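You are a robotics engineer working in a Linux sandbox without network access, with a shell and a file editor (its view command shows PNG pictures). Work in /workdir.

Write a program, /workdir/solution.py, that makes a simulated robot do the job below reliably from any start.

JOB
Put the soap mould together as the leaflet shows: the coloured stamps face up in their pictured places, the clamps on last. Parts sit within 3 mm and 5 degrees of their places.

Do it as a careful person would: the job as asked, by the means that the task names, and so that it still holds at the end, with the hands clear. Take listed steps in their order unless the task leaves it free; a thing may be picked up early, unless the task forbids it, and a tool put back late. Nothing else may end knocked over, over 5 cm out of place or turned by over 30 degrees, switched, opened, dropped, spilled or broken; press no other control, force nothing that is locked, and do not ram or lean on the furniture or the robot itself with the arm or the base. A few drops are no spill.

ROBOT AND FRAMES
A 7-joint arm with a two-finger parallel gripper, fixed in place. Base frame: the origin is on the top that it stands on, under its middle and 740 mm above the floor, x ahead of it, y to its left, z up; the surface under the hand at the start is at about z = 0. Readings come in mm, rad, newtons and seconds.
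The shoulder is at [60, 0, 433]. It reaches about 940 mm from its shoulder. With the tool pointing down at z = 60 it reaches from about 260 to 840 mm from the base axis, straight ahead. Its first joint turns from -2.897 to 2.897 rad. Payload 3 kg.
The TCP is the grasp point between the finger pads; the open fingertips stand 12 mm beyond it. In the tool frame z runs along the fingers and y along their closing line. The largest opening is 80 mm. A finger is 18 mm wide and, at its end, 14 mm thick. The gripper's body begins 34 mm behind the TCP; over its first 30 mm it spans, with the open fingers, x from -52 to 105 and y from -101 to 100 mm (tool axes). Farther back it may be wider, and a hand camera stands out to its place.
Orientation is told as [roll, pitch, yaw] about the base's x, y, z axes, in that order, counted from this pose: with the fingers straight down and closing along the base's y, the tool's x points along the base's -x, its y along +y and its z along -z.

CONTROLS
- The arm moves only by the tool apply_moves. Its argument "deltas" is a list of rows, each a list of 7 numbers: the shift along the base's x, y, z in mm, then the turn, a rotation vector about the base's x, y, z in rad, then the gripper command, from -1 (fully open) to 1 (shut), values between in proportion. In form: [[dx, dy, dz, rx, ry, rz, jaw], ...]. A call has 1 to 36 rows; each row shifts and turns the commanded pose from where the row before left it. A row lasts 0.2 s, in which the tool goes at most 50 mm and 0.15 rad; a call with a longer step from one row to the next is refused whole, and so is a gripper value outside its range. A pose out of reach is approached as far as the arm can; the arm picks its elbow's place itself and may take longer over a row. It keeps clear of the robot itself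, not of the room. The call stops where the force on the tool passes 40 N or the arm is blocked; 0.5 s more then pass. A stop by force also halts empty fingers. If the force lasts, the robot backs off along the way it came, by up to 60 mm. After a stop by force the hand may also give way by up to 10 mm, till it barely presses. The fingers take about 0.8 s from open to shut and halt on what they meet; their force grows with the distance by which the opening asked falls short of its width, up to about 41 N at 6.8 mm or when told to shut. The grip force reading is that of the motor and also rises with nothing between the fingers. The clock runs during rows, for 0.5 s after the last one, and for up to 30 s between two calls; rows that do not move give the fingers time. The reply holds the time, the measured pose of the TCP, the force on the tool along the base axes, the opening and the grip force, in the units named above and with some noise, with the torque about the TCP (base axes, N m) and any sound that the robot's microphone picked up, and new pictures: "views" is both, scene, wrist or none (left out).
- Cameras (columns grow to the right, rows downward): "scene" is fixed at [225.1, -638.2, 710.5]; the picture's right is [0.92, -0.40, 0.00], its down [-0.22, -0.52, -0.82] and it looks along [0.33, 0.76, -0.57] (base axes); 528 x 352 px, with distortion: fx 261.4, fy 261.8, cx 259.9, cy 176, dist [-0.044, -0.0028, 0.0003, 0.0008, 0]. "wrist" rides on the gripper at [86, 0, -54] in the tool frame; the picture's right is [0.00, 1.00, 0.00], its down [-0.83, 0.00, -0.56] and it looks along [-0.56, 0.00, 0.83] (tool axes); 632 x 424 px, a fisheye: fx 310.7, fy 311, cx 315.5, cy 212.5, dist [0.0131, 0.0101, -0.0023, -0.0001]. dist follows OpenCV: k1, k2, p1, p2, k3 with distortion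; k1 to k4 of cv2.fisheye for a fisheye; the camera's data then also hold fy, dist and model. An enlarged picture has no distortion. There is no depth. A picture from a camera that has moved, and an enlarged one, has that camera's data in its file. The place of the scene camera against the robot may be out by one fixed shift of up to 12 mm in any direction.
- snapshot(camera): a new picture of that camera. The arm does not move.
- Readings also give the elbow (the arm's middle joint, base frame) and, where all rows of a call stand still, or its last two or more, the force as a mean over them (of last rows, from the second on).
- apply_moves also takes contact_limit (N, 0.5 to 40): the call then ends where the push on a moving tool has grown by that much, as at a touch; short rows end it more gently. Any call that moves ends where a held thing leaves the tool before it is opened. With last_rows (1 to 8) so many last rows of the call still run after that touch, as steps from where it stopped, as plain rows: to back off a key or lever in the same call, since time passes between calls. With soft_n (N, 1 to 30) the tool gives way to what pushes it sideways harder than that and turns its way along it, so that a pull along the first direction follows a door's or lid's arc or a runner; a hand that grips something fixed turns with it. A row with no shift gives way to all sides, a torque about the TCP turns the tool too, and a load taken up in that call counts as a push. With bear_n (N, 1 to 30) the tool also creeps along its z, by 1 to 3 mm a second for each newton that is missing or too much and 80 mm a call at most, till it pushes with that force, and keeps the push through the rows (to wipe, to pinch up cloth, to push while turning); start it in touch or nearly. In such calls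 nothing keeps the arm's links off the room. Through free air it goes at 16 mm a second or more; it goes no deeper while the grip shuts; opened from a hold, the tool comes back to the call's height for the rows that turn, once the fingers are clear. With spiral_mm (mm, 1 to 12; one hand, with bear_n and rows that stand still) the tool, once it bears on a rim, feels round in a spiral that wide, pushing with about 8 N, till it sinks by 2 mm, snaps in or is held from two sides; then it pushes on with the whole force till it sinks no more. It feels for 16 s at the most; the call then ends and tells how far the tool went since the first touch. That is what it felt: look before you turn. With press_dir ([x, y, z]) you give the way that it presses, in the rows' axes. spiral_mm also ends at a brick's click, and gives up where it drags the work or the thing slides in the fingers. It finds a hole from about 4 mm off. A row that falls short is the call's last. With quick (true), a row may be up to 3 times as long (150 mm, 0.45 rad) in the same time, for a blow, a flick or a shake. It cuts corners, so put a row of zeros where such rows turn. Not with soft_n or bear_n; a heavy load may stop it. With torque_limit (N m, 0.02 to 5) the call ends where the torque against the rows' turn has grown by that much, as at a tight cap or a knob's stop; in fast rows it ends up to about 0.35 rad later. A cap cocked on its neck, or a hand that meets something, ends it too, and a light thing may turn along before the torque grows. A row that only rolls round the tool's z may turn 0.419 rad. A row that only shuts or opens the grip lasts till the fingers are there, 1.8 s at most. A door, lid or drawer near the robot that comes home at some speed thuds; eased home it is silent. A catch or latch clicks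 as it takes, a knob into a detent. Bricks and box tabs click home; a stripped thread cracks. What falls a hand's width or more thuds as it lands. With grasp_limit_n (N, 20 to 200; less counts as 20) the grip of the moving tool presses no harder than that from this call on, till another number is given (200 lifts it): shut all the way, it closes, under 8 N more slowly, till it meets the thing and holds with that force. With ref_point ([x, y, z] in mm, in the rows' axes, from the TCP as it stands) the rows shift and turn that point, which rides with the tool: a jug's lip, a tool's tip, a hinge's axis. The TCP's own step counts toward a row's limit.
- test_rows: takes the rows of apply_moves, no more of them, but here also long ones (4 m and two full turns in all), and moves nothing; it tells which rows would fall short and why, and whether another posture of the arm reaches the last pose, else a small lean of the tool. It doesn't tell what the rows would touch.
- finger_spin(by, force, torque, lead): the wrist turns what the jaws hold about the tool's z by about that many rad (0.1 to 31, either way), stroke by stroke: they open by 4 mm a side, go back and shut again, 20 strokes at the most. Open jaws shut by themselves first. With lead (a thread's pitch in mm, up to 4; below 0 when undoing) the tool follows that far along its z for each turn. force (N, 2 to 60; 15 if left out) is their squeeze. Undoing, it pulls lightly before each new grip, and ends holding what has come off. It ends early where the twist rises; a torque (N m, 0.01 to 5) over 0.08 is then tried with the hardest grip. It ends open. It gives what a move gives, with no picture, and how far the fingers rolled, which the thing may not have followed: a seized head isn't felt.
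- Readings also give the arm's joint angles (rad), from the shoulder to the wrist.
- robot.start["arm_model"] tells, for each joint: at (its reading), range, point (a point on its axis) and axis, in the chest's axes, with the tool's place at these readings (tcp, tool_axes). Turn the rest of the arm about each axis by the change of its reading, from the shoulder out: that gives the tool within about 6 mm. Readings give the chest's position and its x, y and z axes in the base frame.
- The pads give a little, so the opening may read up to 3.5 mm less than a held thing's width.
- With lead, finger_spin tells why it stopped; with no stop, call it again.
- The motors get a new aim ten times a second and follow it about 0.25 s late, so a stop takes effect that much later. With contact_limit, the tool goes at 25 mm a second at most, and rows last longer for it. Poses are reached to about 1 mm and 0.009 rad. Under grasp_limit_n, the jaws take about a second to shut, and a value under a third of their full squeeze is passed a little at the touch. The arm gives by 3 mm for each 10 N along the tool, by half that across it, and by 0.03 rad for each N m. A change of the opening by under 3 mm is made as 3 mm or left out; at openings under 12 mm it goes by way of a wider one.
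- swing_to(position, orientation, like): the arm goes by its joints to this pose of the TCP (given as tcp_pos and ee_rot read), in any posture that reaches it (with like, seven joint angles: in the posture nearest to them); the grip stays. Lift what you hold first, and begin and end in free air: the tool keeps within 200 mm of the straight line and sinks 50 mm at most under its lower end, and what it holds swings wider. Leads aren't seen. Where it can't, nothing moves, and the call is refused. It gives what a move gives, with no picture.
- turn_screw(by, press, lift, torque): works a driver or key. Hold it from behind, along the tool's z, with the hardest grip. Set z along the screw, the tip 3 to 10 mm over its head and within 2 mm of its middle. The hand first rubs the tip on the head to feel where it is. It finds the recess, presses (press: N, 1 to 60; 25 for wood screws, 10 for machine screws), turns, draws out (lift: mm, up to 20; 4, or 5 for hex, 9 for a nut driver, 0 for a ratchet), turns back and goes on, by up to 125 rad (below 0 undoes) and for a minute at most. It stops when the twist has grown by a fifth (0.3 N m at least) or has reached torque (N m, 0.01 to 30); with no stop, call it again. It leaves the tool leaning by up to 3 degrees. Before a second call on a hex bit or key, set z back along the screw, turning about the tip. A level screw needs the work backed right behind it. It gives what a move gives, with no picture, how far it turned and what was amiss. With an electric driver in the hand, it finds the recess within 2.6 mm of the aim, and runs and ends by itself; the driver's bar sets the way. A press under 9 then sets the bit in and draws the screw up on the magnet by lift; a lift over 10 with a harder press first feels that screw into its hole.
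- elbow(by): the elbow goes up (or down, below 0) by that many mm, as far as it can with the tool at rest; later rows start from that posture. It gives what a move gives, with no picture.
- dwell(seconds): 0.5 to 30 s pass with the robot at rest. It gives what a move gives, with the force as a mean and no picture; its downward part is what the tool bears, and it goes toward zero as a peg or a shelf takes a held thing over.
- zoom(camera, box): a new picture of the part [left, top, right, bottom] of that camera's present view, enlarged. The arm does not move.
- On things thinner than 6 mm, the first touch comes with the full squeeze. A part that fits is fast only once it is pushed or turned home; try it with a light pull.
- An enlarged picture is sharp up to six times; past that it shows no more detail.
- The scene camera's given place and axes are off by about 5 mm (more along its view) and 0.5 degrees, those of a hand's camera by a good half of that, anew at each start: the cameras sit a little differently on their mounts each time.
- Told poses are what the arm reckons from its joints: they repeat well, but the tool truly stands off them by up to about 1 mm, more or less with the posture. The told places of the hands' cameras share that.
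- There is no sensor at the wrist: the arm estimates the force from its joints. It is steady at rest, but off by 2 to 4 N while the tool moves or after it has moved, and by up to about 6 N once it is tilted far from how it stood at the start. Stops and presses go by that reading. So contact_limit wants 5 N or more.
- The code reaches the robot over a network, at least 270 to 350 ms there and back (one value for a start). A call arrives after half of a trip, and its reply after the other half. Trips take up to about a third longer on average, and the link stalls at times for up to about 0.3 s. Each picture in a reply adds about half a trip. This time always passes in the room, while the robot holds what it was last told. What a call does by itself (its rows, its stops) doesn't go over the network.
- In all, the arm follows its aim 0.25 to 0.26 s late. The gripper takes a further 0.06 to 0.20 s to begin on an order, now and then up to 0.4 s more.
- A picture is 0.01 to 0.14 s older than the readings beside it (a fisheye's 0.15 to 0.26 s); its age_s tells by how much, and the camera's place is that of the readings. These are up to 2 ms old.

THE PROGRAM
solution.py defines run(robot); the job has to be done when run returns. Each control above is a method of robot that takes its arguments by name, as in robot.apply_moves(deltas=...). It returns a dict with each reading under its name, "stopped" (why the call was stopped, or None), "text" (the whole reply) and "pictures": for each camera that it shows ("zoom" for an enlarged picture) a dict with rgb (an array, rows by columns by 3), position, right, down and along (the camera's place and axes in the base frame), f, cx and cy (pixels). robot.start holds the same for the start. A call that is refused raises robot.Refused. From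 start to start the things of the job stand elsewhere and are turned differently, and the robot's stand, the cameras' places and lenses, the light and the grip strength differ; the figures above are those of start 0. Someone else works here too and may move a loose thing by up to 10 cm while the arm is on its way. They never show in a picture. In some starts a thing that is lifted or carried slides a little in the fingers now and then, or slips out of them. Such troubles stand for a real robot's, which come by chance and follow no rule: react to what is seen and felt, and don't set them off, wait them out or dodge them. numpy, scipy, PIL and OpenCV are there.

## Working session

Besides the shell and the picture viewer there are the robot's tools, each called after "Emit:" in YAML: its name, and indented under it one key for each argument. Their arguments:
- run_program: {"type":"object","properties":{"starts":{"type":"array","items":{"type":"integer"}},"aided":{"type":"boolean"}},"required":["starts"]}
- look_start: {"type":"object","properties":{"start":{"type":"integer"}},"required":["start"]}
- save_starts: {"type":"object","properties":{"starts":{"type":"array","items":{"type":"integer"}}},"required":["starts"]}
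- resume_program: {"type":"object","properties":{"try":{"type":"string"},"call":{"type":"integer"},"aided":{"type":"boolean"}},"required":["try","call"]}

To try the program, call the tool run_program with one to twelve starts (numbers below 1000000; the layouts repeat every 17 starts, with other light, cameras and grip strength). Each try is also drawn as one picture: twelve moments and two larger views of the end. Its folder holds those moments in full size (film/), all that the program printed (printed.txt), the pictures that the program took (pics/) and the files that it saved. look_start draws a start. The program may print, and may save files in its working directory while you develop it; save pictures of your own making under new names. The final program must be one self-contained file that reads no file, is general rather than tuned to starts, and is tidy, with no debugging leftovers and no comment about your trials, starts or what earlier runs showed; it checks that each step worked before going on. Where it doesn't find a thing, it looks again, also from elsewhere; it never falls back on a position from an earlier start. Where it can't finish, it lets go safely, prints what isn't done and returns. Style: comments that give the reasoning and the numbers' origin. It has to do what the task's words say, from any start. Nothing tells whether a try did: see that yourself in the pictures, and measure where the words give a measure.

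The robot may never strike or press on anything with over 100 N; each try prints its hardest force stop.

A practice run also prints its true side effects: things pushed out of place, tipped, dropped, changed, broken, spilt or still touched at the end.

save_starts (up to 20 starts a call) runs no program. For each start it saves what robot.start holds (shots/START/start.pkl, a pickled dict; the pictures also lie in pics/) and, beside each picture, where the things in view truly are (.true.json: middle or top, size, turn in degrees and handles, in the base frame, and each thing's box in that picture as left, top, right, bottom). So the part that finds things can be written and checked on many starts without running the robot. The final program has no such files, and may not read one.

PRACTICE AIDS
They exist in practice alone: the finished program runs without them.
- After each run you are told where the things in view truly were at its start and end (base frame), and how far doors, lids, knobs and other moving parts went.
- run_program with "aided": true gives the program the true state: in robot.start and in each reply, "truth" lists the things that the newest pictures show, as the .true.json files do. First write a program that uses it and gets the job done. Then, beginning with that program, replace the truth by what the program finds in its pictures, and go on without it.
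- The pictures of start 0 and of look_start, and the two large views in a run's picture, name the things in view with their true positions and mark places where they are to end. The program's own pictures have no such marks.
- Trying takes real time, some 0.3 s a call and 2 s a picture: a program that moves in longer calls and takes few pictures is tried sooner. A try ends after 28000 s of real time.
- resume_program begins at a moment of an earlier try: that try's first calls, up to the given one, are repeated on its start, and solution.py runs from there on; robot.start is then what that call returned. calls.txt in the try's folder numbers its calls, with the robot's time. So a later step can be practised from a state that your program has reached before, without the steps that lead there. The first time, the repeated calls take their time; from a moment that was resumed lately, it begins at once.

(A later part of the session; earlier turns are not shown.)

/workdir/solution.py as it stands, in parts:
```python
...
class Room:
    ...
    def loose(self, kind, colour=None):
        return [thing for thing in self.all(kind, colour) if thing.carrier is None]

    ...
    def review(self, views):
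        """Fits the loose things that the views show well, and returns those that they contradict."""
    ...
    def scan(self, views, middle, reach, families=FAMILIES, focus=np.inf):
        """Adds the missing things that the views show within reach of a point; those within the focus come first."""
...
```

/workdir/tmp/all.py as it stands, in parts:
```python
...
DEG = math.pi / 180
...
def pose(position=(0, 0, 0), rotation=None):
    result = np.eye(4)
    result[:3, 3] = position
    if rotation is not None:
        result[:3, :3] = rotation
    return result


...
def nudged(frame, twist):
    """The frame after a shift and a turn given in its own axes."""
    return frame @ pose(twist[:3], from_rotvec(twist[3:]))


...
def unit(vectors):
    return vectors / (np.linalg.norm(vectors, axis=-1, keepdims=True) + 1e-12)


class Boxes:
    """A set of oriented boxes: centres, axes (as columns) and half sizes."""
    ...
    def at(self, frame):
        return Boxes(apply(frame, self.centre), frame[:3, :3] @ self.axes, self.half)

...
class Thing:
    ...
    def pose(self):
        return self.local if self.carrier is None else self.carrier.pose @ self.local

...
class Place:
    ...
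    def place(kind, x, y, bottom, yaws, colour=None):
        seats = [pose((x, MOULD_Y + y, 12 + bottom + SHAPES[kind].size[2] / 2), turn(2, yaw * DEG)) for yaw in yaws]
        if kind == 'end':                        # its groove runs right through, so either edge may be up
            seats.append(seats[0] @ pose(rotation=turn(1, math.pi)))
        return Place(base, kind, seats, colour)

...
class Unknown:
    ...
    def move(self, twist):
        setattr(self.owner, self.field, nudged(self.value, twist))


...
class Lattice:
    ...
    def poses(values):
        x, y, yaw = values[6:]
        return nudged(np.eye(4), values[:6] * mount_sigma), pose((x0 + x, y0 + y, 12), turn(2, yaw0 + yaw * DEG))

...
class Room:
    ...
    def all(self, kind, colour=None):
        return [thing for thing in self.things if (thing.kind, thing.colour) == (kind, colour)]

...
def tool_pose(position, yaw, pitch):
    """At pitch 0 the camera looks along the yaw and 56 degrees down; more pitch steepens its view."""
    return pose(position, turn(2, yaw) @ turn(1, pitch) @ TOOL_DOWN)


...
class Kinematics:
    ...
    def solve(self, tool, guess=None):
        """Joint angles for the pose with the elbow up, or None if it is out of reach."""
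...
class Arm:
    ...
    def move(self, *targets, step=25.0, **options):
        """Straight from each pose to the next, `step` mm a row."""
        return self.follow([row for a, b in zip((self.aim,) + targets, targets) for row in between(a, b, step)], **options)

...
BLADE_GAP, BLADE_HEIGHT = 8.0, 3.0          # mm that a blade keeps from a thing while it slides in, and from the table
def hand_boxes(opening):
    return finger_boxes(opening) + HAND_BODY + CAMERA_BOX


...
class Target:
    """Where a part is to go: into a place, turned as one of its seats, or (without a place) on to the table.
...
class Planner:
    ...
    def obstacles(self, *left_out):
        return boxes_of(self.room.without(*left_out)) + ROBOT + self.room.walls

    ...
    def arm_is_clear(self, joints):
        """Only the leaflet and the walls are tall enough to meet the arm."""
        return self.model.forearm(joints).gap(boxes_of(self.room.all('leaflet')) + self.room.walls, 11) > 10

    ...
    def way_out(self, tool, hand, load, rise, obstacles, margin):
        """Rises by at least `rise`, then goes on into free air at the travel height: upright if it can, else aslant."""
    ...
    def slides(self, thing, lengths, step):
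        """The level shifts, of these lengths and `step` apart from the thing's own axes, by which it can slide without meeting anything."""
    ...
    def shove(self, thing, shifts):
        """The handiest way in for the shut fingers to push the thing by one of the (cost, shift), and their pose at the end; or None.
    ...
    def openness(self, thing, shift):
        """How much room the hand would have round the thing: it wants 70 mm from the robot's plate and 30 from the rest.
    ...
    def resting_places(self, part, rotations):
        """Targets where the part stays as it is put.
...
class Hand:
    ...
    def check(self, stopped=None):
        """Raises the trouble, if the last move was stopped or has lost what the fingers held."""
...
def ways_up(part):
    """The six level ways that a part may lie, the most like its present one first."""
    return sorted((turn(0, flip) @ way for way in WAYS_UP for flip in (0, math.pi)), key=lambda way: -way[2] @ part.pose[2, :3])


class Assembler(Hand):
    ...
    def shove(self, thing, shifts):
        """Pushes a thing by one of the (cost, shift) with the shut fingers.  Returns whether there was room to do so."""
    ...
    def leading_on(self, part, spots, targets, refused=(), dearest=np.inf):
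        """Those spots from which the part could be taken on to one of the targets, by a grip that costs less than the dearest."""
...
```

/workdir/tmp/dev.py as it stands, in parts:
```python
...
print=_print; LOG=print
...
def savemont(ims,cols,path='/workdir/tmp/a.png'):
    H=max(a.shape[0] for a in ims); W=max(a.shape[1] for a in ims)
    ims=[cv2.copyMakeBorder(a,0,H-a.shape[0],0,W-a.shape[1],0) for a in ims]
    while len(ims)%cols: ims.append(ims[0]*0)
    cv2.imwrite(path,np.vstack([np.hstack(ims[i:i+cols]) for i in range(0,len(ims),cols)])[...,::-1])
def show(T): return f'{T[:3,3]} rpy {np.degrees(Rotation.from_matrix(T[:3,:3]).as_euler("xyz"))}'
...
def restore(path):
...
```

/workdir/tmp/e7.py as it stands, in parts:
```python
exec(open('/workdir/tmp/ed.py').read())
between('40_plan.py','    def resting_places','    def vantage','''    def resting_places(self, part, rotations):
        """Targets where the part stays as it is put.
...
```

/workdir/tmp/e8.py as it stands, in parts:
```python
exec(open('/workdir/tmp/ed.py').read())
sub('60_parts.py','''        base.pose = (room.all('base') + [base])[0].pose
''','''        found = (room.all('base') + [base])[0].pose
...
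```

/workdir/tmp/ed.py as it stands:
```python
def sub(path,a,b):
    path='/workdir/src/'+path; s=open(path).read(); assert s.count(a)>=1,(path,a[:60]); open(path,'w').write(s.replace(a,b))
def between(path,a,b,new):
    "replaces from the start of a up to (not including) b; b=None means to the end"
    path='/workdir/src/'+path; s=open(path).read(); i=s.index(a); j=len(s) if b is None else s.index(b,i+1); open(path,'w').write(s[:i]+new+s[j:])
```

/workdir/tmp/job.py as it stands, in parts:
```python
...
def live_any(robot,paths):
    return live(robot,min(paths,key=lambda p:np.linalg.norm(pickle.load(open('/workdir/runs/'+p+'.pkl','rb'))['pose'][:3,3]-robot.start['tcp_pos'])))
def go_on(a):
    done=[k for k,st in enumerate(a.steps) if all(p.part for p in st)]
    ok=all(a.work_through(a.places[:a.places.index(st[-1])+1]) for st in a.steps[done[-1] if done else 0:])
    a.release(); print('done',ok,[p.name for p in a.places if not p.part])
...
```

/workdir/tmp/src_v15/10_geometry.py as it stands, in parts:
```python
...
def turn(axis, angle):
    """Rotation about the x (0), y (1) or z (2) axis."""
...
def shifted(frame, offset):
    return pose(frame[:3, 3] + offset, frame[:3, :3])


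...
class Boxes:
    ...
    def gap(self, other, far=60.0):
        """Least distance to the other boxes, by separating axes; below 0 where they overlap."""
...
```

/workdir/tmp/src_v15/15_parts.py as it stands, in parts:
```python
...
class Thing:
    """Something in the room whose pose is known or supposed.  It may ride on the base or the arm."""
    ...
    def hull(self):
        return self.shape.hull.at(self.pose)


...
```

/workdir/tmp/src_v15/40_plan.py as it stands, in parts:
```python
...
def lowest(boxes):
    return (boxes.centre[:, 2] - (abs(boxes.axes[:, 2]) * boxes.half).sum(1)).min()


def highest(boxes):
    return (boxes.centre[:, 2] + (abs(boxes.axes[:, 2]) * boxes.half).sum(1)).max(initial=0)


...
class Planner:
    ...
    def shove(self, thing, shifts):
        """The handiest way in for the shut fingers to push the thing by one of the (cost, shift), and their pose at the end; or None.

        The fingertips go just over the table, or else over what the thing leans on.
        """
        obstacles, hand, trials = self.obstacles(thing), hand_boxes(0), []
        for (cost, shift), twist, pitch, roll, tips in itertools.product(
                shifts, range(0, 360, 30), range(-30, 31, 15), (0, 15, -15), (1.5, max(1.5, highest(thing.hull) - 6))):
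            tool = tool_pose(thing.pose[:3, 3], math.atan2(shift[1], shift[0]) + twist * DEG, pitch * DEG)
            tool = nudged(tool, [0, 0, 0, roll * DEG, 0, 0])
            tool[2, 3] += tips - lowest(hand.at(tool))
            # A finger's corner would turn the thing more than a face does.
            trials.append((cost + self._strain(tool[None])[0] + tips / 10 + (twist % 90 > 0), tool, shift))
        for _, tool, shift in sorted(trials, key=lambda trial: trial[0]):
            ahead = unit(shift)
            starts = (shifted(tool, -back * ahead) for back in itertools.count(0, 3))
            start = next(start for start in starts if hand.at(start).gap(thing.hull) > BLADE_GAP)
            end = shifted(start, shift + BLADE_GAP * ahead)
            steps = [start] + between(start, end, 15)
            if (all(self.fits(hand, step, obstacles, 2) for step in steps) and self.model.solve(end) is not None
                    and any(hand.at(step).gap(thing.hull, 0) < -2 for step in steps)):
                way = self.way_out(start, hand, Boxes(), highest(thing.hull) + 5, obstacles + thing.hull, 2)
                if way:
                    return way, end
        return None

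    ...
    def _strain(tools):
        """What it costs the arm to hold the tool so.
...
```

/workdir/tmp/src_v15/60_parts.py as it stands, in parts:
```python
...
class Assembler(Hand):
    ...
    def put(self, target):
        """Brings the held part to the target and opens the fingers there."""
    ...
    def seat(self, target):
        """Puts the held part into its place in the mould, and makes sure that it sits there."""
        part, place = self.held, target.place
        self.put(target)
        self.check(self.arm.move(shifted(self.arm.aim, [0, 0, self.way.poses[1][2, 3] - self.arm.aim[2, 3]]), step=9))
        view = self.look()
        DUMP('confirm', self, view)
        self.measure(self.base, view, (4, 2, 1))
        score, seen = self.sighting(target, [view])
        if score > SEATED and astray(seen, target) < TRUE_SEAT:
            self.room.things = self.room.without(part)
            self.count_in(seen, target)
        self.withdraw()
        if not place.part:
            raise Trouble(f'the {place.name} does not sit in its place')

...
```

View /workdir/tmp/a.png

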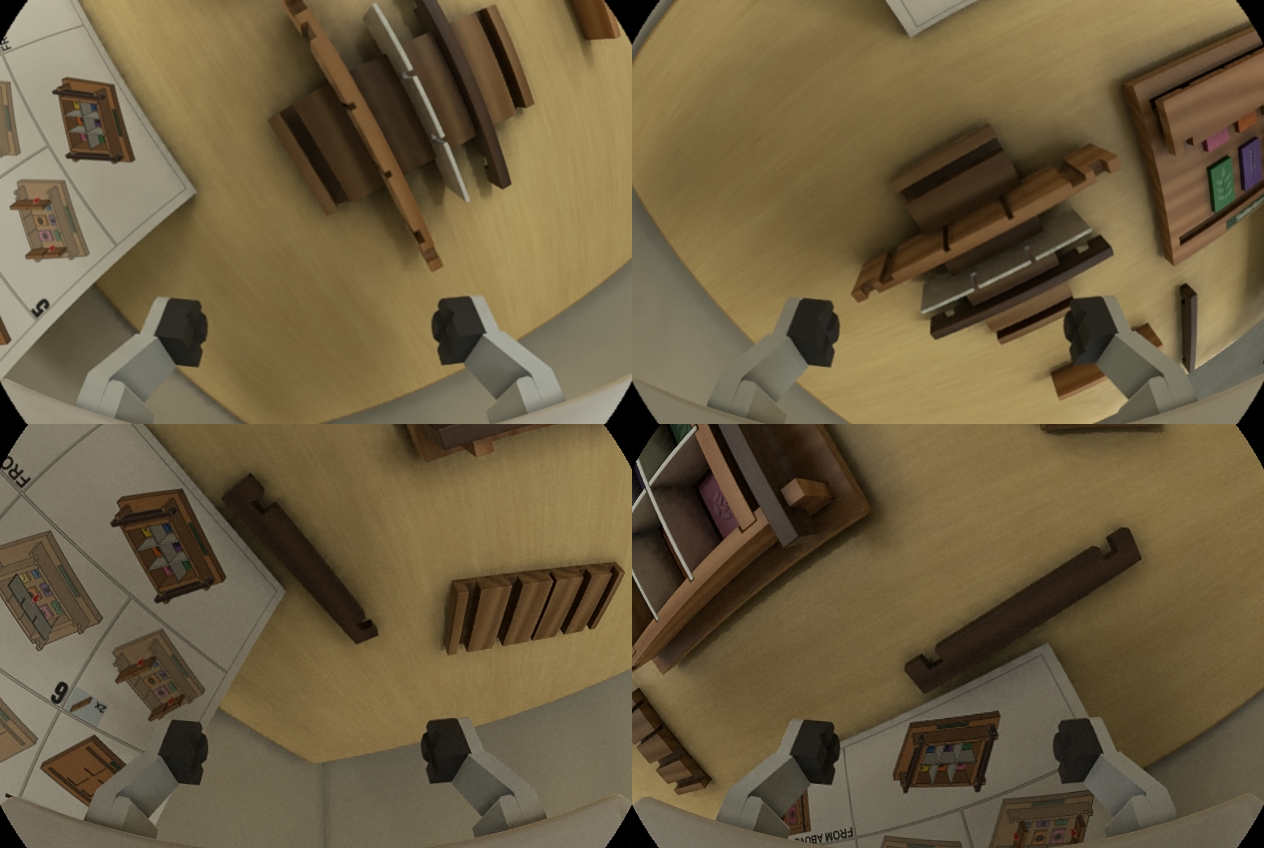

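```bash
cd /workdir && cat > tmp/t67.py <<'E'
exec(open('/workdir/tmp/dev.py').read())
for d in (66,67,68,69,70,71,74,75,76,77):
    a,v=restore(f'runs/065_start1057/d{d}')[:2]
    print(d,a.tag,a.arm.pose[:3,3].round(),'|',' '.join(f'{t.kind}{t.pose[:3,3].round().astype(int).tolist()}' for t in a.room.things if t.kind in('side','end','long divider')))
a,v=restore('runs/065_start1057/d74')[:2]
b,w=restore('runs/065_start1057/d75')[:2]
savemont([x.rgb for x in list(v)+list(w)],2)
E
python3 tmp/t67.py; cat src/25_search.py
```

```text
66 near [393. 565.  96.] | end[549, -125, 6] side[345, 566, 32] end[57, 511, 22] side[393, 565, 33] long divider[32, 312, 60]
67 examine [390. 568. 209.] | end[549, -125, 6] side[345, 566, 32] end[57, 511, 22] long divider[32, 312, 60]
68 examine [352. 246. 209.] | end[549, -125, 6] side[345, 566, 33] end[57, 511, 22] long divider[32, 312, 60]
69 examine [375. 550. 198.] | end[549, -125, 6] end[57, 511, 22]
70 near [344. 568.  99.] | end[549, -125, 6] end[58, 511, 22] side[345, 566, 33]
71 held [354. 242. 175.] | end[549, -125, 6] end[58, 511, 22] side[353, 244, 154]
74 audit [304. 288. 217.] | end[549, -125, 6] end[58, 511, 22] side[301, -287, 27]
75 examine [ 29. 312. 209.] | end[549, -125, 6] end[58, 511, 22] side[301, -287, 27]
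76 examine [342. 567. 209.] | end[549, -125, 6] end[60, 511, 23] side[301, -287, 27] long divider[299, 566, 29]
77 examine [ 303. -285.  175.] | end[549, -125, 6] end[60, 511, 23] long divider[297, 566, 29]
# ---------------------------------------------------------------- searching by colour

class Sketch:
    """A view resampled on a grid of directions, beside what the known things should look like in it.

    Where a material explains the picture better than the known things do, something
    unknown of that material stands in the line of sight.
    """
    FOCUS, SHAPE = 150, (232, 340)           # stereographic, at about half the picture's resolution
    MIDDLE = np.array([169.5, 115.5], np.float32)

    def __init__(self, view):
        self.view, self.frame = view, view.frame
        self.eye = self.frame[:3, 3]
        flat = (np.argwhere(np.ones(self.SHAPE))[:, ::-1] - self.MIDDLE) / self.FOCUS
        square = (flat ** 2).sum(1, keepdims=True)
        self.rays = np.c_[4 * flat, 4 - square] / (4 + square) @ self.frame[:3, :3].T
        pixels = view.project(self.eye + 100 * self.rays)
        self.like = likenesses(sample(view.log, pixels), view.camera.table)
        # What is outside the picture, or behind the hand, is hidden at no distance.
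        self.sight = np.where(view.holds(pixels) & np.isinf(view.screen.cast(self.eye, self.rays)),
                              ROBOT.cast(self.eye, self.rays), 0)
        self.depth = self.agreed = self.owner = None

    def draw(self, outline, things):
        """Begins anew from the table.  NaN stands for a background of unknown colour."""
        to_table = -self.eye[2] / np.minimum(self.rays[:, 2], -1e-6)
        on_table = (inside(outline, self.eye + to_table[:, None] * self.rays) > 15) & (to_table < self.sight)
        self.depth = np.minimum(to_table, self.sight)
        self.agreed = np.where(on_table, self.like['table'], np.nan)
        self.owner = np.zeros(len(self.rays), np.int64)
        for thing in things:
            self.add(thing)

    def add(self, thing):
        # The leaflet is drawn large, since its place is known only roughly, and it is of many colours.
        leaflet, near = thing.kind == 'leaflet', np.arange(len(self.rays))
        if not leaflet:
            near = near[thing.hull.cast(self.eye, self.rays) < self.depth]
        depth = thing.boxes.grown(14 * leaflet).cast(self.eye, self.rays[near])
        depth, near = depth[depth < self.depth[near]], near[depth < self.depth[near]]
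        self.depth[near], self.owner[near] = depth, id(thing)
        self.agreed[near] = np.nan if leaflet else in_shade(self.like, thing.material)[near]

    def gain(self, material):
        """From -1 to 1: how much better the material explains each direction than the known things do.

        There is one column for upright faces, which are often in the shade, and one for tops.
        """
        like, agreed = np.c_[in_shade(self.like, material), in_shade(self.like, material, True)], self.agreed[:, None]
        gain = np.where(np.isnan(agreed), np.minimum(like - .5, 0), like - agreed)
        return cv2.GaussianBlur(np.float32(gain).reshape(*self.SHAPE, 2), (0, 0), .8).reshape(-1, 2)

    def find(self, local):
        """For points in the camera's axes: their directions' indices, their distances, and whether they can be seen."""
        distance = np.sqrt(np.einsum('...k,...k', local, local))
        scale = 2 * self.FOCUS / (local[..., 2] + distance + 1e-3)
        column, row = (np.clip(local[..., k] * scale + self.MIDDLE[k] + .5, 0, self.SHAPE[1 - k] - 1).astype(np.int32)
                       for k in (0, 1))
        index = row * self.SHAPE[1] + column
        return index, distance, distance < self.depth[index] + 4


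def inside(outline, points):
    """How far points lie within a convex outline whose corners run anticlockwise."""
    inward = unit(np.roll(outline, -1, 0) - outline)[:, ::-1] * [-1, 1]
    return (np.asarray(points)[..., :2] @ inward.T - (outline * inward).sum(1)).min(-1)


class Lattice:
    """Points over a part of the table, at the heights where things may be."""
    PITCH = 6

    def __init__(self, sketches, low, high, heights=(4, 10, 20, 32, 44, 58, 74)):
        axes = [np.arange(a, b, self.PITCH) for a, b in zip(low, high)]
        self.points = np.float32(np.stack(np.meshgrid(*axes, heights, indexing='ij'), -1))
        self.sketches = sketches
        self.lookups = [sketch.find(np.float32(apply(inverse(sketch.frame), self.points)))[:2] for sketch in sketches]

    def mean(self, maps, doubt):
        """The maps' mean over the sketches that see each point; nearer ones count more, and few are doubted."""
        total = weights = 0
        for sketch, (index, distance), values in zip(self.sketches, self.lookups, maps):
            weight = (distance < sketch.depth[index] + 4) * np.minimum(450 / distance, 1) ** 2
            total, weights = total + weight * values[index], weights + weight
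        return np.float32(total / (weights + doubt))


def silhouette_gain(shape, rotations, positions, sketches, gains):
    """For many poses of a shape: the gain summed over its visible faces, and their area (mm2)."""
    middles, axes, areas = shape.patches
    total = seen = 0
    is_top = np.intp(abs(rotations[:, 2, axes]) > .7)
    for sketch, gain in zip(sketches, gains):
        to_camera = sketch.frame[:3, :3]
        turned, shifts = np.float32(to_camera.T @ rotations), np.float32((positions - sketch.eye) @ to_camera)
        eye = -(shifts[:, None] @ turned)[:, 0]
        # Of two opposite faces, the one towards the eye is taken.
        points = np.where(axes[:, None] == np.arange(3), np.sign(eye)[:, None] * middles, middles)
        index, distance, visible = sketch.find(points @ turned.transpose(0, 2, 1) + shifts[:, None])
        area = visible * areas * np.maximum(abs(eye) - shape.size / 2, 0)[:, axes] / distance
        total, seen = total + (area * gain[index, is_top]).sum(1), seen + area.sum(1)
    return total, seen


def match(gain, area):
    """A matched filter: it grows with the area explained, and falls with every part of the silhouette that is not."""
    return gain / np.sqrt(area + 500)


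def hunt(kind, seeds, sketches, gains, random):
    """The poses of a thing, over the seed points, whose silhouettes match best: one for each way of lying.

    Thousands of random poses are scored, and the best of them are improved by ever smaller random steps.
    A part may lie with any axis up, on the table or higher, or aslant; the other things stand as they do.
    Returns (pose, whether it is aloft, whether it is aslant) for each.
    """
    shape = SHAPES[kind]
    if kind in RIMS:
        manners = [(way, aloft, False) for way in WAYS_UP for aloft in (False, True)] + [(way, True, True) for way in WAYS_UP]
        if shape.size[0] > 100:                  # a plank stays on its end only where it is set so, a divider not even then
            manners = manners[:int(shape.size[1] > THIN)] + manners[2:6] + manners[7:]
    else:
        manners = [(LEAFLET_LEAN[:3, :3] if kind == 'leaflet' else np.eye(3), False, False)]
    tries, kept, children = 600, 6, 14
    rotations, aloft, aslant = (np.repeat(column, tries, 0) for column in zip(*manners))

    def vary(rotations, spin, tilt):
        tilts = random.normal(size=(len(spin), 3)) * tilt
        return Rotation.from_rotvec(np.outer(spin, [0, 0, 1])).as_matrix() @ rotations @ Rotation.from_rotvec(tilts).as_matrix()

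    def score(rotations, positions, aloft):
        floor = abs(rotations[:, 2]) @ shape.size / 2
        positions[:, 2] = np.where(aloft, np.maximum(positions[:, 2], floor), floor)
        return match(*silhouette_gain(shape, rotations, positions, sketches, gains))

    rotations = vary(rotations, random.uniform(0, 2 * math.pi, len(aloft)), aslant[:, None] * .3)
    positions = (seeds[random.integers(len(seeds), size=len(aloft))]
                 - (rotations @ (random.uniform(-.4, .4, (len(aloft), 3)) * shape.size)[..., None])[..., 0])
    scores = score(rotations, positions, aloft)
    best = (np.argsort(-scores.reshape(-1, tries))[:, :kept] + tries * np.arange(len(manners))[:, None]).ravel()
    rotations, positions, scores, aslant, aloft = (array[best] for array in (rotations, positions, scores, aslant, aloft))
    parents = np.repeat(np.arange(len(best)), children)
    levers = np.hypot(np.roll(shape.size, 1), np.roll(shape.size, 2)) / 3         # mm that the faces move per rad
    for step in np.geomspace(10, 1, 18):
        # Each trial changes only some of the pose, and a long thing shifts more along itself.
        chosen = random.random((len(parents), 7)) < .45
        shift = random.normal(size=(len(parents), 3)) * chosen[:, :3] * step * np.clip(shape.size / 80, .6, 2)
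        moved = positions[parents] + (rotations[parents] @ shift[..., None])[..., 0]
        turned = vary(rotations[parents], random.normal(size=len(parents)) * chosen[:, 3] * step / levers.max(),
                      aslant[parents, None] * chosen[:, 4:] * step / np.maximum(levers, 30))
        trial = score(turned, moved, aloft[parents])
        winner = trial.reshape(-1, children).argmax(1) + children * np.arange(len(best))
        better = trial[winner] > scores
        for array, new in ((rotations, turned), (positions, moved), (scores, trial)):
            array[better] = new[winner[better]]
    return [(pose(positions[k], rotations[k]), aloft[k], aslant[k])
            for k in scores.reshape(-1, kept).argmax(1) + kept * np.arange(len(manners))]
```

View /workdir/tmp/a.png

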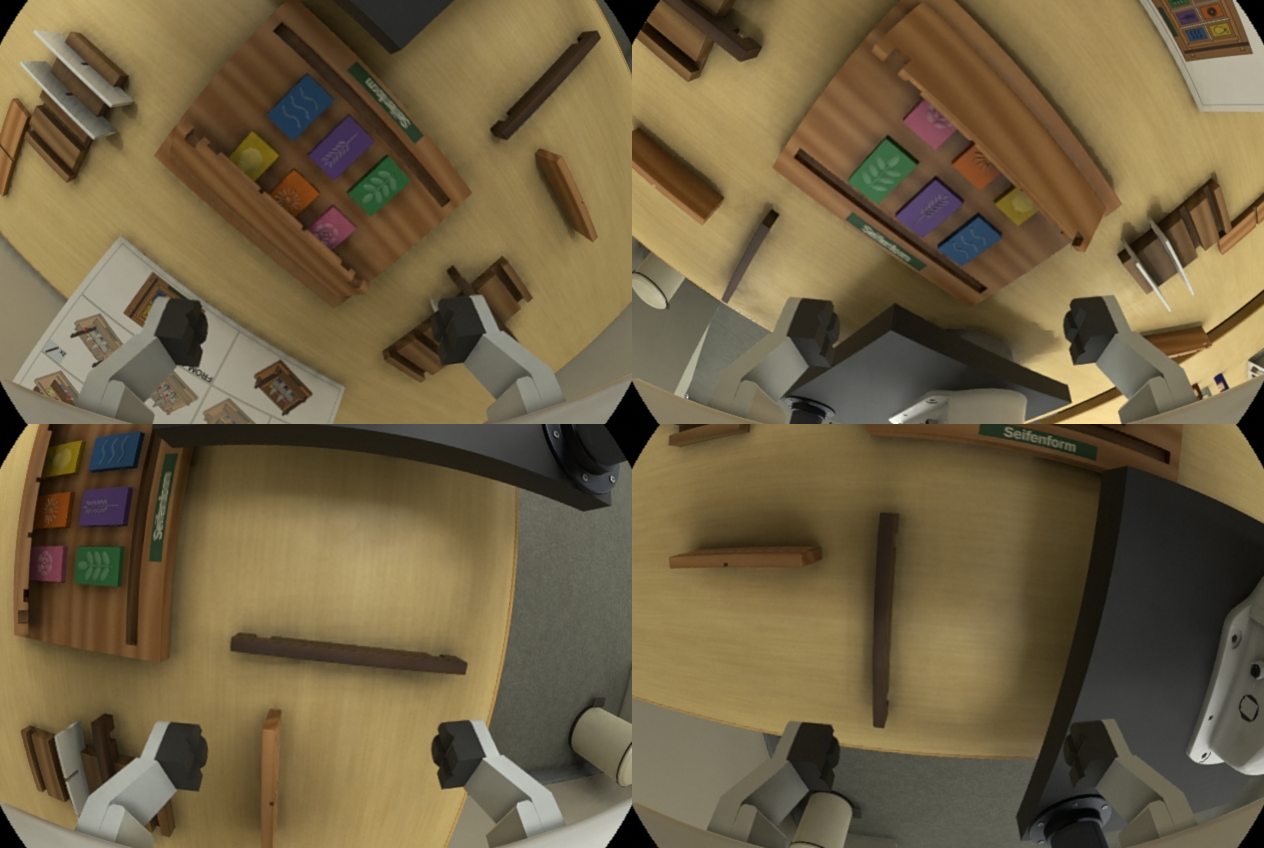

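```bash
cd /workdir && cat > tmp/t68.py <<'E'
exec(open('/workdir/tmp/dev.py').read())
a,v=restore('runs/065_start1067/d124')[:2]
part=Thing('clamp',pose((753.7,-361.5,6),turn(2,-174*DEG)@turn(0,90*DEG))); a.room.things.append(part)
pl=a.planner
print(a.room.outline, 'gap leaflet',part.hull.gap(a.room.all('leaflet')[0].boxes), 'walls',a.room.walls.centre)
now,away=pl.openness(part,np.zeros(3)),pl.resting_places(part,ways_up(part)[:1])
print('now',now,away[0].pose[:3,3])
for shift in pl.slides(part,(30,60,90,130,180,230),90):
    t=time.time(); freed=a.leading_on(part,[Target(shifted(part.pose,shift))],away)
    r=pl.shove(part,[(0,shift)])
    print(shift,'freed',bool(freed),'gain',round(pl.openness(part,shift)-now+15*bool(freed)),'shove',bool(r),round(time.time()-t))
E
python3 tmp/t68.py; grep -n "leaflet" src/15_parts.py src/10_geometry.py
```

```text
[[-146. -626.]
 [1156. -626.]
 [1156.  268.]
 [-146.  268.]] gap leaflet 9.007423965120964 walls [[ 505.  -733.5  700. ]
 [1263.5 -179.   700. ]]
now 38.44702089231073 [509.16 120.35   6.  ]
[-29.84  -3.14   0.  ] freed False gain 4 shove False 8
[29.84  3.14  0.  ] freed False gain -4 shove True 8
[59.67  6.27  0.  ] freed False gain -8 shove True 12
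[89.51  9.41  0.  ] freed False gain -12 shove True 16
[129.29  13.59   0.  ] freed False gain -14 shove True 19
[179.01  18.82   0.  ] freed False gain -18 shove True 19
[228.74  24.04   0.  ] freed False gain -29 shove False 20
[-3.14 29.84  0.  ] freed False gain 25 shove False 6
[-6.27 59.67  0.  ] freed True gain 38 shove False 1
src/15_parts.py:52:    'leaflet': Shape((420, 1, 303)),
src/15_parts.py:54:# The leaflet's sheet against the middle of its foot line: it leans back by 31 degrees.
src/15_parts.py:57:SHAPES['leaflet'].boxes += Boxes.spanning((-215, 215, 50, 200, 0, 75), (-215, 215, 120, 200, 0, 190)).at(inverse(LEAFLET_LEAN))
src/15_parts.py:59:               'short divider': 'white', 'long rest': 'rest', 'short rest': 'rest', 'leaflet': 'white'}
src/15_parts.py:128:def leaflet_steps(base):
src/15_parts.py:129:    """The places in the leaflet's order, step by step.  Seen from the label, +x is right and +y is back."""
```

```bash
cd /workdir && python3 - <<'E'
exec(open('/workdir/tmp/ed.py').read())
between('40_plan.py','''        for (cost, shift), twist, pitch, roll, tips in itertools.product(''','''        for _, tool, shift in sorted(''','''        for (cost, shift), off, twist, pitch, roll, tips in itertools.product(
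                shifts, (0, .3, -.3), range(0, 360, 30), range(-30, 31, 15), (0, 15, -15), (1.5, max(1.5, highest(thing.hull) - 6))):
            across = np.cross(unit(shift), [0, 0, 1])
            spot = thing.pose[:3, 3] + off * (abs(across @ thing.pose[:3, :3]) @ thing.shape.size) * across
            tool = tool_pose(spot, math.atan2(shift[1], shift[0]) + twist * DEG, pitch * DEG)
            tool = nudged(tool, [0, 0, 0, roll * DEG, 0, 0])
            tool[2, 3] += tips - lowest(hand.at(tool))
            # A push off the middle turns the thing, and a finger's corner does so more than a face.
            trials.append((cost + self._strain(tool[None])[0] + tips / 10 + 30 * abs(off) + (twist % 90 > 0), tool, shift))
''')
sub('60_parts.py','''        part, place = self.held, target.place
        self.put(target)
        self.check(self.arm.move(shifted(self.arm.aim, [0, 0, self.way''','''        part, place = self.held, target.place
        try:
            self.put(target)
        finally:
            # What slips out right over its place may fall into it.
            if not self.held and np.linalg.norm((part.pose - target.pose)[:2, 3]) < 20:
                place.tried = target
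        self.check(self.arm.move(shifted(self.arm.aim, [0, 0, self.way''')
E
cat > tmp/t68.py <<'E'
exec(open('/workdir/tmp/dev.py').read())
a,v=restore('runs/065_start1067/d124')[:2]
part=Thing('clamp',pose((753.7,-361.5,6),turn(2,-174*DEG)@turn(0,90*DEG))); a.room.things.append(part)
pl=a.planner
for shift in ([-3.14,29.84,0],[-6.27,59.67,0]):
    t=time.time(); r=pl.shove(part,[(0,np.array(shift))]); print(r and (show(r[0].poses[0]),show(r[1])),time.time()-t)
E
python3 tmp/t68.py; python3 tmp/callof.py 065_start1067 124;  python3 tmp/callof.py 065_start1053 51
```

```text
None 4.121808767318726
None 3.9585652351379395
124 examine ['630']
51 near ['262']
```

```bash
cd /workdir && cat > tmp/t68.py <<'E'
exec(open('/workdir/tmp/dev.py').read())
import collections
a,v=restore('runs/065_start1067/d124')[:2]
thing=Thing('clamp',pose((753.7,-361.5,6),turn(2,-174*DEG)@turn(0,90*DEG))); a.room.things.append(thing)
pl=a.planner; shift=np.array([-6.27,59.67,0]); obstacles,hand=pl.obstacles(thing),hand_boxes(0)
for off in (.2,.3,.4,.45):
  C=collections.Counter(); best=[]
  for twist,pitch,roll in itertools.product(range(0,360,30),range(-45,46,15),(0,15,-15,30,-30)):
    across=np.cross(unit(shift),[0,0,1]); spot=thing.pose[:3,3]+off*(abs(across@thing.pose[:3,:3])@thing.shape.size)*across
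    tool=nudged(tool_pose(spot,math.atan2(shift[1],shift[0])+twist*DEG,pitch*DEG),[0,0,0,roll*DEG,0,0]); tool[2,3]+=1.5-lowest(hand.at(tool))
    ahead=unit(shift); start=next(s for s in (shifted(tool,-b*ahead) for b in itertools.count(0,3)) if hand.at(s).gap(thing.hull)>BLADE_GAP)
    end=shifted(start,shift+BLADE_GAP*ahead); g=hand.at(start).gap(obstacles); ik=pl.model.solve(start); 
    arm=ik is not None and pl.arm_is_clear(ik)
    way=g>2 and arm and pl.way_out(start,hand,Boxes(),17,obstacles+thing.hull,2)
    C[(g>2,ik is not None,bool(arm),bool(way))]+=1
    if ik is not None: best.append((round(g),twist,pitch,roll,bool(arm),bool(way)))
  print(off,spot.round(),dict(C),sorted(best)[::-1][:5])
E
python3 tmp/t68.py
```

```text
0.2 [ 795. -357.    6.] {(np.False_, False, False, False): 279, (np.True_, False, False, False): 107, (np.False_, True, True, False): 27, (np.True_, True, True, True): 7} [(25, 210, -45, 0, True, True), (25, 180, -45, 0, True, True), (12, 240, -30, 30, True, True), (12, 240, -45, 15, True, True), (12, 210, -45, 15, True, True)]
0.3 [ 816. -355.    6.] {(np.False_, False, False, False): 249, (np.True_, False, False, False): 153, (np.False_, True, True, False): 13, (np.True_, True, True, True): 5} [(26, 210, -45, 0, True, True), (18, 180, -45, -15, True, True), (12, 210, -45, 15, True, True), (11, 240, -45, 15, True, True), (3, 210, -45, -15, True, True)]
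0.4 [ 836. -353.    6.] {(np.False_, False, False, False): 223, (np.True_, False, False, False): 190, (np.True_, True, True, True): 3, (np.False_, True, True, False): 4} [(26, 210, -45, 0, True, True), (11, 240, -45, 15, True, True), (5, 210, -45, -15, True, True), (-3, 240, -45, 30, True, False), (-7, 240, -45, 0, True, False)]
0.45 [ 847. -352.    6.] {(np.False_, False, False, False): 206, (np.True_, False, False, False): 214} []
```

```bash
cd /workdir && python3 - <<'E'
exec(open('/workdir/tmp/ed.py').read())
sub('40_plan.py','shifts, (0, .3, -.3), range(0, 360, 30), range(-30, 31, 15),','shifts, (0, .2, -.2), range(0, 360, 30), range(-45, 46, 15),')
E
cat tmp/live.py > tmp/job.py; cat >> tmp/job.py <<'E'
def run(robot):
    a=live_any(robot,['065_start1067/d124']); a.room.forgotten=[Thing('clamp',pose((753.7,-361.5,6),turn(2,-174*DEG)@turn(0,90*DEG)))]; a.clues=[('clamp',None,np.array([753.7,-361.5,6]))]; go_on(a)
E
./build.sh tmp/job.py; sed -n 255,275p runs/065_start1053/calls.txt
```

```text
255 553.1 s apply_moves
256 556.0 s swing_to
257 556.3 s snapshot
258 559.4 s swing_to
259 559.7 s snapshot
260 562.8 s swing_to
261 567.5 s apply_moves
262 567.9 s snapshot
263 569.9 s apply_moves
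264 572.7 s apply_moves
265 574.5 s apply_moves
266 576.4 s apply_moves
267 578.2 s apply_moves
268 581.7 s swing_to
269 583.1 s apply_moves
270 584.7 s apply_moves
271 586.2 s apply_moves
272 587.3 s apply_moves
273 588.9 s apply_moves
274 590.6 s apply_moves
275 592.6 s apply_moves
```

Emit:
resume_program:
  try: "065_start1067"
  call: 630
  aided: true

```text
start 1067: the program ran to its end; ended at 2076 s after 97 calls; force stops 0; side effects: none; picture: runs/066_start1067/film.png
truly, at the start (base frame, mm): pink soap stamp middle [261.0, -51.0, 6.0], turned 9.0 degrees; orange soap stamp middle [358.0, -139.0, 6.0], turned -129.0 degrees; yellow soap stamp middle [495.0, -344.0, 6.0], turned 38.0 degrees; green soap stamp middle [97.0, -300.0, 6.0], turned 79.0 degrees; purple soap stamp middle [388.0, -334.0, 6.0], turned -55.0 degrees; blue soap stamp middle [113.0, -197.0, 6.0], turned 14.0 degrees; dark mould clamp middle [696.0, 100.0, 14.0], turned -65.0 degrees; dark mould clamp middle [750.0, -337.0, 14.0], turned -170.0 degrees; long divider middle [903.0, -147.0, 29.0], turned 165.0 degrees; mould side middle [890.0, -194.0, 33.0], turned 165.0 degrees; mould side middle [877.0, -240.0, 33.0], turned -15.0 degrees; short divider middle [252.0, -243.0, 29.0], turned 178.0 degrees; short divider middle [250.0, -285.0, 29.0], turned 178.0 degrees; mould end middle [249.0, -327.0, 29.0], turned 178.0 degrees; mould end middle [208.0, -494.0, 23.0], turned -137.0 degrees; soap mould base middle [550.0, -135.0, 12.0], turned 180.0 degrees
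truly, at the end (base frame, mm): pink soap stamp middle [606.0, -177.0, 26.0], turned 0.0 degrees; orange soap stamp middle [550.0, -176.0, 26.0], turned 180.0 degrees; yellow soap stamp middle [494.0, -176.0, 26.0], turned -180.0 degrees; green soap stamp middle [606.0, -100.0, 26.0], turned 180.0 degrees; purple soap stamp middle [549.0, -100.0, 26.0], turned 180.0 degrees; blue soap stamp middle [494.0, -101.0, 26.0], turned 0.0 degrees; dark mould clamp middle [658.0, -138.0, 62.0], turned 90.0 degrees; dark mould clamp middle [753.0, -361.0, 6.0], turned -174.0 degrees; long divider middle [549.0, -138.0, 47.0], turned -180.0 degrees; mould side middle [549.0, -58.0, 43.0], turned 180.0 degrees; mould side middle [549.0, -218.0, 43.0], turned 0.0 degrees; short divider middle [522.0, -139.0, 47.0], turned -90.0 degrees; short divider middle [578.0, -138.0, 47.0], turned -90.0 degrees; mould end middle [462.0, -138.0, 47.0], turned -90.0 degrees; mould end middle [638.0, -139.0, 47.0], turned 90.0 degrees; leaflet middle [553.0, -498.0, 133.0], turned -178.0 degrees
clamp: the clamp cannot be reached
clamp: the clamp cannot be reached
clamp: the clamp cannot be reached
clamp: the clamp cannot be reached
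clamp: the clamp cannot be reached
clamp: the clamp cannot be reached
clamp: the clamp cannot be reached
clamp: the clamp cannot be reached
clamp: the clamp cannot be reached
clamp: the clamp cannot be reached
clamp: the clamp cannot be reached
clamp: the clamp cannot be reached
clamp: the clamp cannot be reached
clamp: the clamp cannot be reached
clamp: the clamp cannot be reached
done False ['clamp']
```

```bash
cd /workdir && head -20 runs/066_start1067/log.txt | cut -c1-160; cat > tmp/t68.py <<'E'
exec(open('/workdir/tmp/dev.py').read())
a,v=restore('runs/066_start1067/d4')[:2]
part=Thing('clamp',pose((753.7,-361.5,6.4),turn(2,-174*DEG)@turn(0,88*DEG))); a.room.things.append(part)
pl=a.planner
print([t.name for t in a.room.things if not t.carrier])
now,away=pl.openness(part,np.zeros(3)),pl.resting_places(part,ways_up(part)[:1])
for shift in pl.slides(part,(30,60,90),90):
    t=time.time(); r=pl.shove(part,[(0,shift)])
    print(shift,'gain',round(pl.openness(part,shift)-now),'shove',r and (show(r[0].poses[0]),show(r[1])),round(time.time()-t))
E
python3 tmp/t68.py
```

```text
  locate 0.74 0 0 [-0.4  1.1 -0.   0.   0.3  0. ]
[m2]  locate 0.70 0 0 [ 0.5 -0.3 -0.4  0.1 -0.1 -0. ]
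[d1]  sight side 0.75 0.7 
  sight side 0.77 0.9 
  sight end 0.75 0.5 
  sight end 0.70 0.5 
  sight long divider 0.84 0.4 
  sight short divider 0.87 0.3 
  sight short divider 0.87 0.6 
  sight clamp 0.87 0.8 
clamp t=1428
[d2][d3]  inspect 0.44 [ 753.6 -360.1   10.4] up [0.  0.8 0.5] [  0.1   4.3  -1.3 -32.3  -0.    0.2]
    true-est [-0.7 -4.2 -1.6] tilt 90 est 57.7
  shove clamp [ 756.5 -386.9   34.5] [ 752.4 -349.1   34.5] [ 0.3 -0.2 -0.9]
  pushed [-3.9 37.6  1.5] [2.1, 0.3, 0.3] None
[d4]  inspect 0.62 [ 753.6 -361.4    6. ] up [-0.  1.  0.] [ -0.3 -20.3  23.9  32.2  -0.   -0.2]
    true-est [-0.6  0.  -0.4] tilt 90 est 89.9
!! clamp: the clamp cannot be reached
[d5]  inspect 0.49 [ 753.7 -361.6    6.5] up [-0.  1.  0.] [ 0.1  0.5  0.3 -0.  -0.  -0.1]
    true-est [-0.6 -0.5 -0.7] tilt 90 est 89.9
['base', 'leaflet', 'long rest', 'short rest', 'clamp']
[-29.84  -3.14   0.  ] gain 4 shove None 17
[29.84  3.14  0.  ] gain -4 shove ('[ 622.42 -375.3    18.78] rpy [165.  15.  96.]', '[ 660.21 -371.33   18.78] rpy [165.  15.  96.]') 0
[59.67  6.27  0.  ] gain -8 shove ('[ 619.44 -375.61   16.39] rpy [180. -30. -84.]', '[ 687.07 -368.5    16.39] rpy [180. -30. -84.]') 0
[89.51  9.41  0.  ] gain -12 shove ('[ 619.44 -375.61   16.39] rpy [180. -30. -84.]', '[ 716.9  -365.37   16.39] rpy [180. -30. -84.]') 0
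[-3.14 29.84  0.  ] gain 25 shove ('[ 798.52 -389.97   24.79] rpy [-165.  -30.  -84.]', '[ 794.55 -352.18   24.79] rpy [-165.  -30.  -84.]') 1
[-6.27 59.67  0.  ] gain 23 shove ('[ 798.52 -389.97   24.79] rpy [-165.  -30.  -84.]', '[ 791.41 -322.34   24.79] rpy [-165.  -30.  -84.]') 1
```

```bash
cd /workdir && cat > tmp/t68.py <<'E'
exec(open('/workdir/tmp/dev.py').read())
a,v=restore('runs/066_start1067/d5')[:2]
a.room.forgotten=[Thing('clamp',pose((753.7,-361.5,6.4),turn(2,-174*DEG)@turn(0,88*DEG)))]
a.room.review(v); a.room.scan(v,np.array([753,-361,6.]),430,focus=90)
part=a.room.loose('clamp')[0]; print(show(part.pose), lowest(part.hull),highest(part.hull))
pl=a.planner
print([(t.name,t.pose[:3,3].round()) for t in a.room.things if not t.carrier])
now,away=pl.openness(part,np.zeros(3)),pl.resting_places(part,ways_up(part)[:1])
for shift in pl.slides(part,(30,60),90):
    t=time.time(); r=pl.shove(part,[(0,shift)])
    print(shift,'gain',round(pl.openness(part,shift)-now),'shove',r and (show(r[0].poses[0]),show(r[1])),round(time.time()-t))
E
python3 tmp/t68.py; grep -n "itertools.product(" -A1 solution.py | grep -n "shifts"
```

```text
[ 753.74 -361.6     6.64] rpy [88.38  0.22  6.07] -0.14577642731914775 13.434971767285859
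[('base', array([ 550., -135.,   11.])), ('leaflet', array([ 553., -477.,  131.])), ('long rest', array([ 902., -148.,   10.])), ('short rest', array([ 250., -306.,   10.])), ('clamp', array([ 754., -362.,    7.]))]
[29.83  3.17  0.  ] gain -4 shove ('[ 622.48 -375.56   18.78] rpy [165.    15.    96.07]', '[ 660.27 -371.54   18.78] rpy [165.    15.    96.07]') 0
[59.66  6.34  0.  ] gain -8 shove ('[ 619.5  -375.87   16.39] rpy [180.   -30.   -83.93]', '[ 687.11 -368.69   16.39] rpy [180.   -30.   -83.93]') 0
[-3.17 29.83  0.  ] gain 25 shove None 4
[-6.34 59.66  0.  ] gain 23 shove None 4
16:1550:        for (cost, shift), side, share in itertools.product(shifts, (1, -1), (0, .4, .8, 1)):
20:1573-                shifts, (0, .2, -.2), range(0, 360, 30), range(-45, 46, 15), (0, 15, -15), (1.5, max(1.5, highest(thing.hull) - 6))):
```

```bash
cd /workdir && cat > tmp/t68.py <<'E'
exec(open('/workdir/tmp/dev.py').read())
import collections
a,v=restore('runs/066_start1067/d5')[:2]
thing=Thing('clamp',pose((753.74,-361.6,6.64),turn(2,6.07*DEG)@turn(0,88.4*DEG))); a.room.things.append(thing)
pl=a.planner; shift=np.array([-3.17,29.83,0]); obstacles,hand=pl.obstacles(thing),hand_boxes(0)
for off in (.1,.15,.2,.3):
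  best=[]
  for twist,pitch,roll,tips in itertools.product(range(0,360,30),range(-45,46,15),(0,15,-15,30,-30),(1.5,7.4)):
    across=np.cross(unit(shift),[0,0,1]); spot=thing.pose[:3,3]+off*(abs(across@thing.pose[:3,:3])@thing.shape.size)*across
    tool=nudged(tool_pose(spot,math.atan2(shift[1],shift[0])+twist*DEG,pitch*DEG),[0,0,0,roll*DEG,0,0]); tool[2,3]+=tips-lowest(hand.at(tool))
    ahead=unit(shift); start=next(s for s in (shifted(tool,-b*ahead) for b in itertools.count(0,3)) if hand.at(s).gap(thing.hull)>BLADE_GAP)
    end=shifted(start,shift+BLADE_GAP*ahead); g=hand.at(start).gap(obstacles)
    if g<0: continue
    ik=pl.model.solve(start)
    if ik is not None: best.append((round(g),twist,pitch,roll,tips,int(pl.model.solve(end) is not None),round(min(hand.at(s).gap(thing.hull,0) for s in between(start,end,15))),int(bool(pl.way_out(start,hand,Boxes(),highest(thing.hull)+5,obstacles+thing.hull,2))),round(start[1,3])))
  print(off,spot.round(),*sorted(best)[::-1][:7])
E
python3 tmp/t68.py
```

```text
0.1 [ 774. -359.    7.] (22, 180, -45, 0, 7.4, 0, 0, 1, -359) (21, 180, -45, -30, 7.4, 1, 0, 1, -359) (18, 240, -45, 15, 7.4, 1, 0, 1, -359) (18, 210, -45, 30, 7.4, 1, 0, 1, -359) (18, 180, -45, 0, 1.5, 0, 0, 1, -359) (16, 240, -45, 30, 7.4, 1, 0, 1, -359) (15, 240, -45, 15, 1.5, 1, 0, 1, -359)
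0.15 [ 785. -358.    7.] (23, 180, -45, -30, 7.4, 1, 0, 1, -358) (22, 180, -45, 0, 7.4, 0, 0, 1, -358) (20, 210, -45, 15, 7.4, 1, 0, 1, -358) (19, 240, -45, 15, 7.4, 1, 0, 1, -358) (19, 210, -45, 0, 7.4, 1, 0, 1, -358) (19, 210, -45, 0, 1.5, 1, 0, 1, -358) (18, 180, -45, 0, 1.5, 0, 0, 1, -358)
0.2 [ 795. -357.    7.] (26, 180, -45, 0, 7.4, 1, 0, 1, -357) (26, 180, -45, 0, 1.5, 1, 0, 1, -357) (25, 210, -45, 0, 7.4, 1, 0, 1, -357) (25, 210, -45, 0, 1.5, 1, 0, 1, -357) (24, 180, -45, -30, 7.4, 1, 0, 0, -357) (23, 330, 45, 30, 7.4, 1, 0, 1, -378) (19, 210, -45, 15, 7.4, 1, 0, 1, -357)
0.3 [ 816. -355.    7.] (31, 210, -45, 0, 7.4, 1, 0, 1, -355) (27, 210, -45, 0, 1.5, 1, 0, 1, -355) (25, 180, -45, -30, 7.4, 1, 0, 1, -355) (19, 210, -45, 15, 7.4, 1, 0, 1, -355) (19, 180, -45, -15, 7.4, 0, 0, 1, -355) (19, 180, -45, -15, 1.5, 0, 0, 1, -355) (18, 240, -45, 15, 7.4, 1, 0, 1, -355)
```

```bash
cd /workdir && cat > tmp/t68.py <<'E'
exec(open('/workdir/tmp/dev.py').read())
a,v=restore('runs/066_start1067/d5')[:2]
thing=Thing('clamp',pose((753.74,-361.6,6.64),turn(2,6.07*DEG)@turn(0,88.4*DEG))); a.room.things.append(thing)
pl=a.planner; shift=np.array([-3.17,29.83,0]); obstacles,hand=pl.obstacles(thing),hand_boxes(0)
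for off in (.15,.2,.25,.3,.35):
  best=[]
  for twist,pitch,roll,tips in itertools.product(range(0,360,15),range(-30,46,15),(0,15,-15,30,-30),(1.5,7.4)):
    across=np.cross(unit(shift),[0,0,1]); spot=thing.pose[:3,3]+off*(abs(across@thing.pose[:3,:3])@thing.shape.size)*across
    tool=nudged(tool_pose(spot,math.atan2(shift[1],shift[0])+twist*DEG,pitch*DEG),[0,0,0,roll*DEG,0,0]); tool[2,3]+=tips-lowest(hand.at(tool))
    ahead=unit(shift); start=next(s for s in (shifted(tool,-b*ahead) for b in itertools.count(0,3)) if hand.at(s).gap(thing.hull)>BLADE_GAP)
    end=shifted(start,shift+BLADE_GAP*ahead); g=hand.at(start).gap(obstacles)
    if g<0 or min(hand.at(s).gap(thing.hull,0) for s in between(start,end,15))>-2: continue
    ik=pl.model.solve(start)
    if ik is not None and pl.model.solve(end) is not None: best.append((round(g,1).item(),twist,pitch,roll,tips,int(bool(pl.way_out(start,hand,Boxes(),highest(thing.hull)+5,obstacles+thing.hull,2)))))
  print(off,spot.round(),*sorted(best)[::-1][:9])
E
python3 tmp/t68.py
```

```text
0.15 [ 785. -358.    7.] (15.4, 285, 0, 30, 7.4, 1) (13.3, 165, -30, -15, 7.4, 1) (11.9, 315, 30, 30, 1.5, 1) (11.3, 30, 45, -15, 7.4, 1) (10.8, 240, -30, 30, 1.5, 1) (10.8, 60, 30, -30, 1.5, 1) (9.7, 345, 30, 15, 7.4, 1) (8.7, 165, -15, -15, 7.4, 1) (7.7, 15, 45, 0, 7.4, 1)
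0.2 [ 795. -357.    7.] (11.5, 240, -30, 30, 1.5, 1) (11.5, 60, 30, -30, 1.5, 1) (8.4, 15, 45, 0, 7.4, 1)
0.25 [ 805. -356.    7.]
0.3 [ 816. -355.    7.]
0.35 [ 826. -354.    7.]
```

```bash
cd /workdir && python3 - <<'E'
exec(open('/workdir/tmp/ed.py').read())
sub('40_plan.py','''shifts, (0, .2, -.2), range(0, 360, 30), range(-45, 46, 15), (0, 15, -15), (1.5, max(1.5, highest(thing.hull) - 6))):''','''shifts, (0, .15, -.15), range(0, 360, 30), range(-30, 46, 15), range(-30, 31, 15), heights):''')
sub('40_plan.py','''        obstacles, hand, trials = self.obstacles(thing), hand_boxes(0), []
''','''        obstacles, hand, trials = self.obstacles(thing), hand_boxes(0), []
        heights = (1.5, max(1.5, highest(thing.hull) - 6))
''')
sub('40_plan.py','+ 30 * abs(off) +','+ 40 * abs(off) +')
E
./build.sh tmp/job.py
```

```text
(no output)
```

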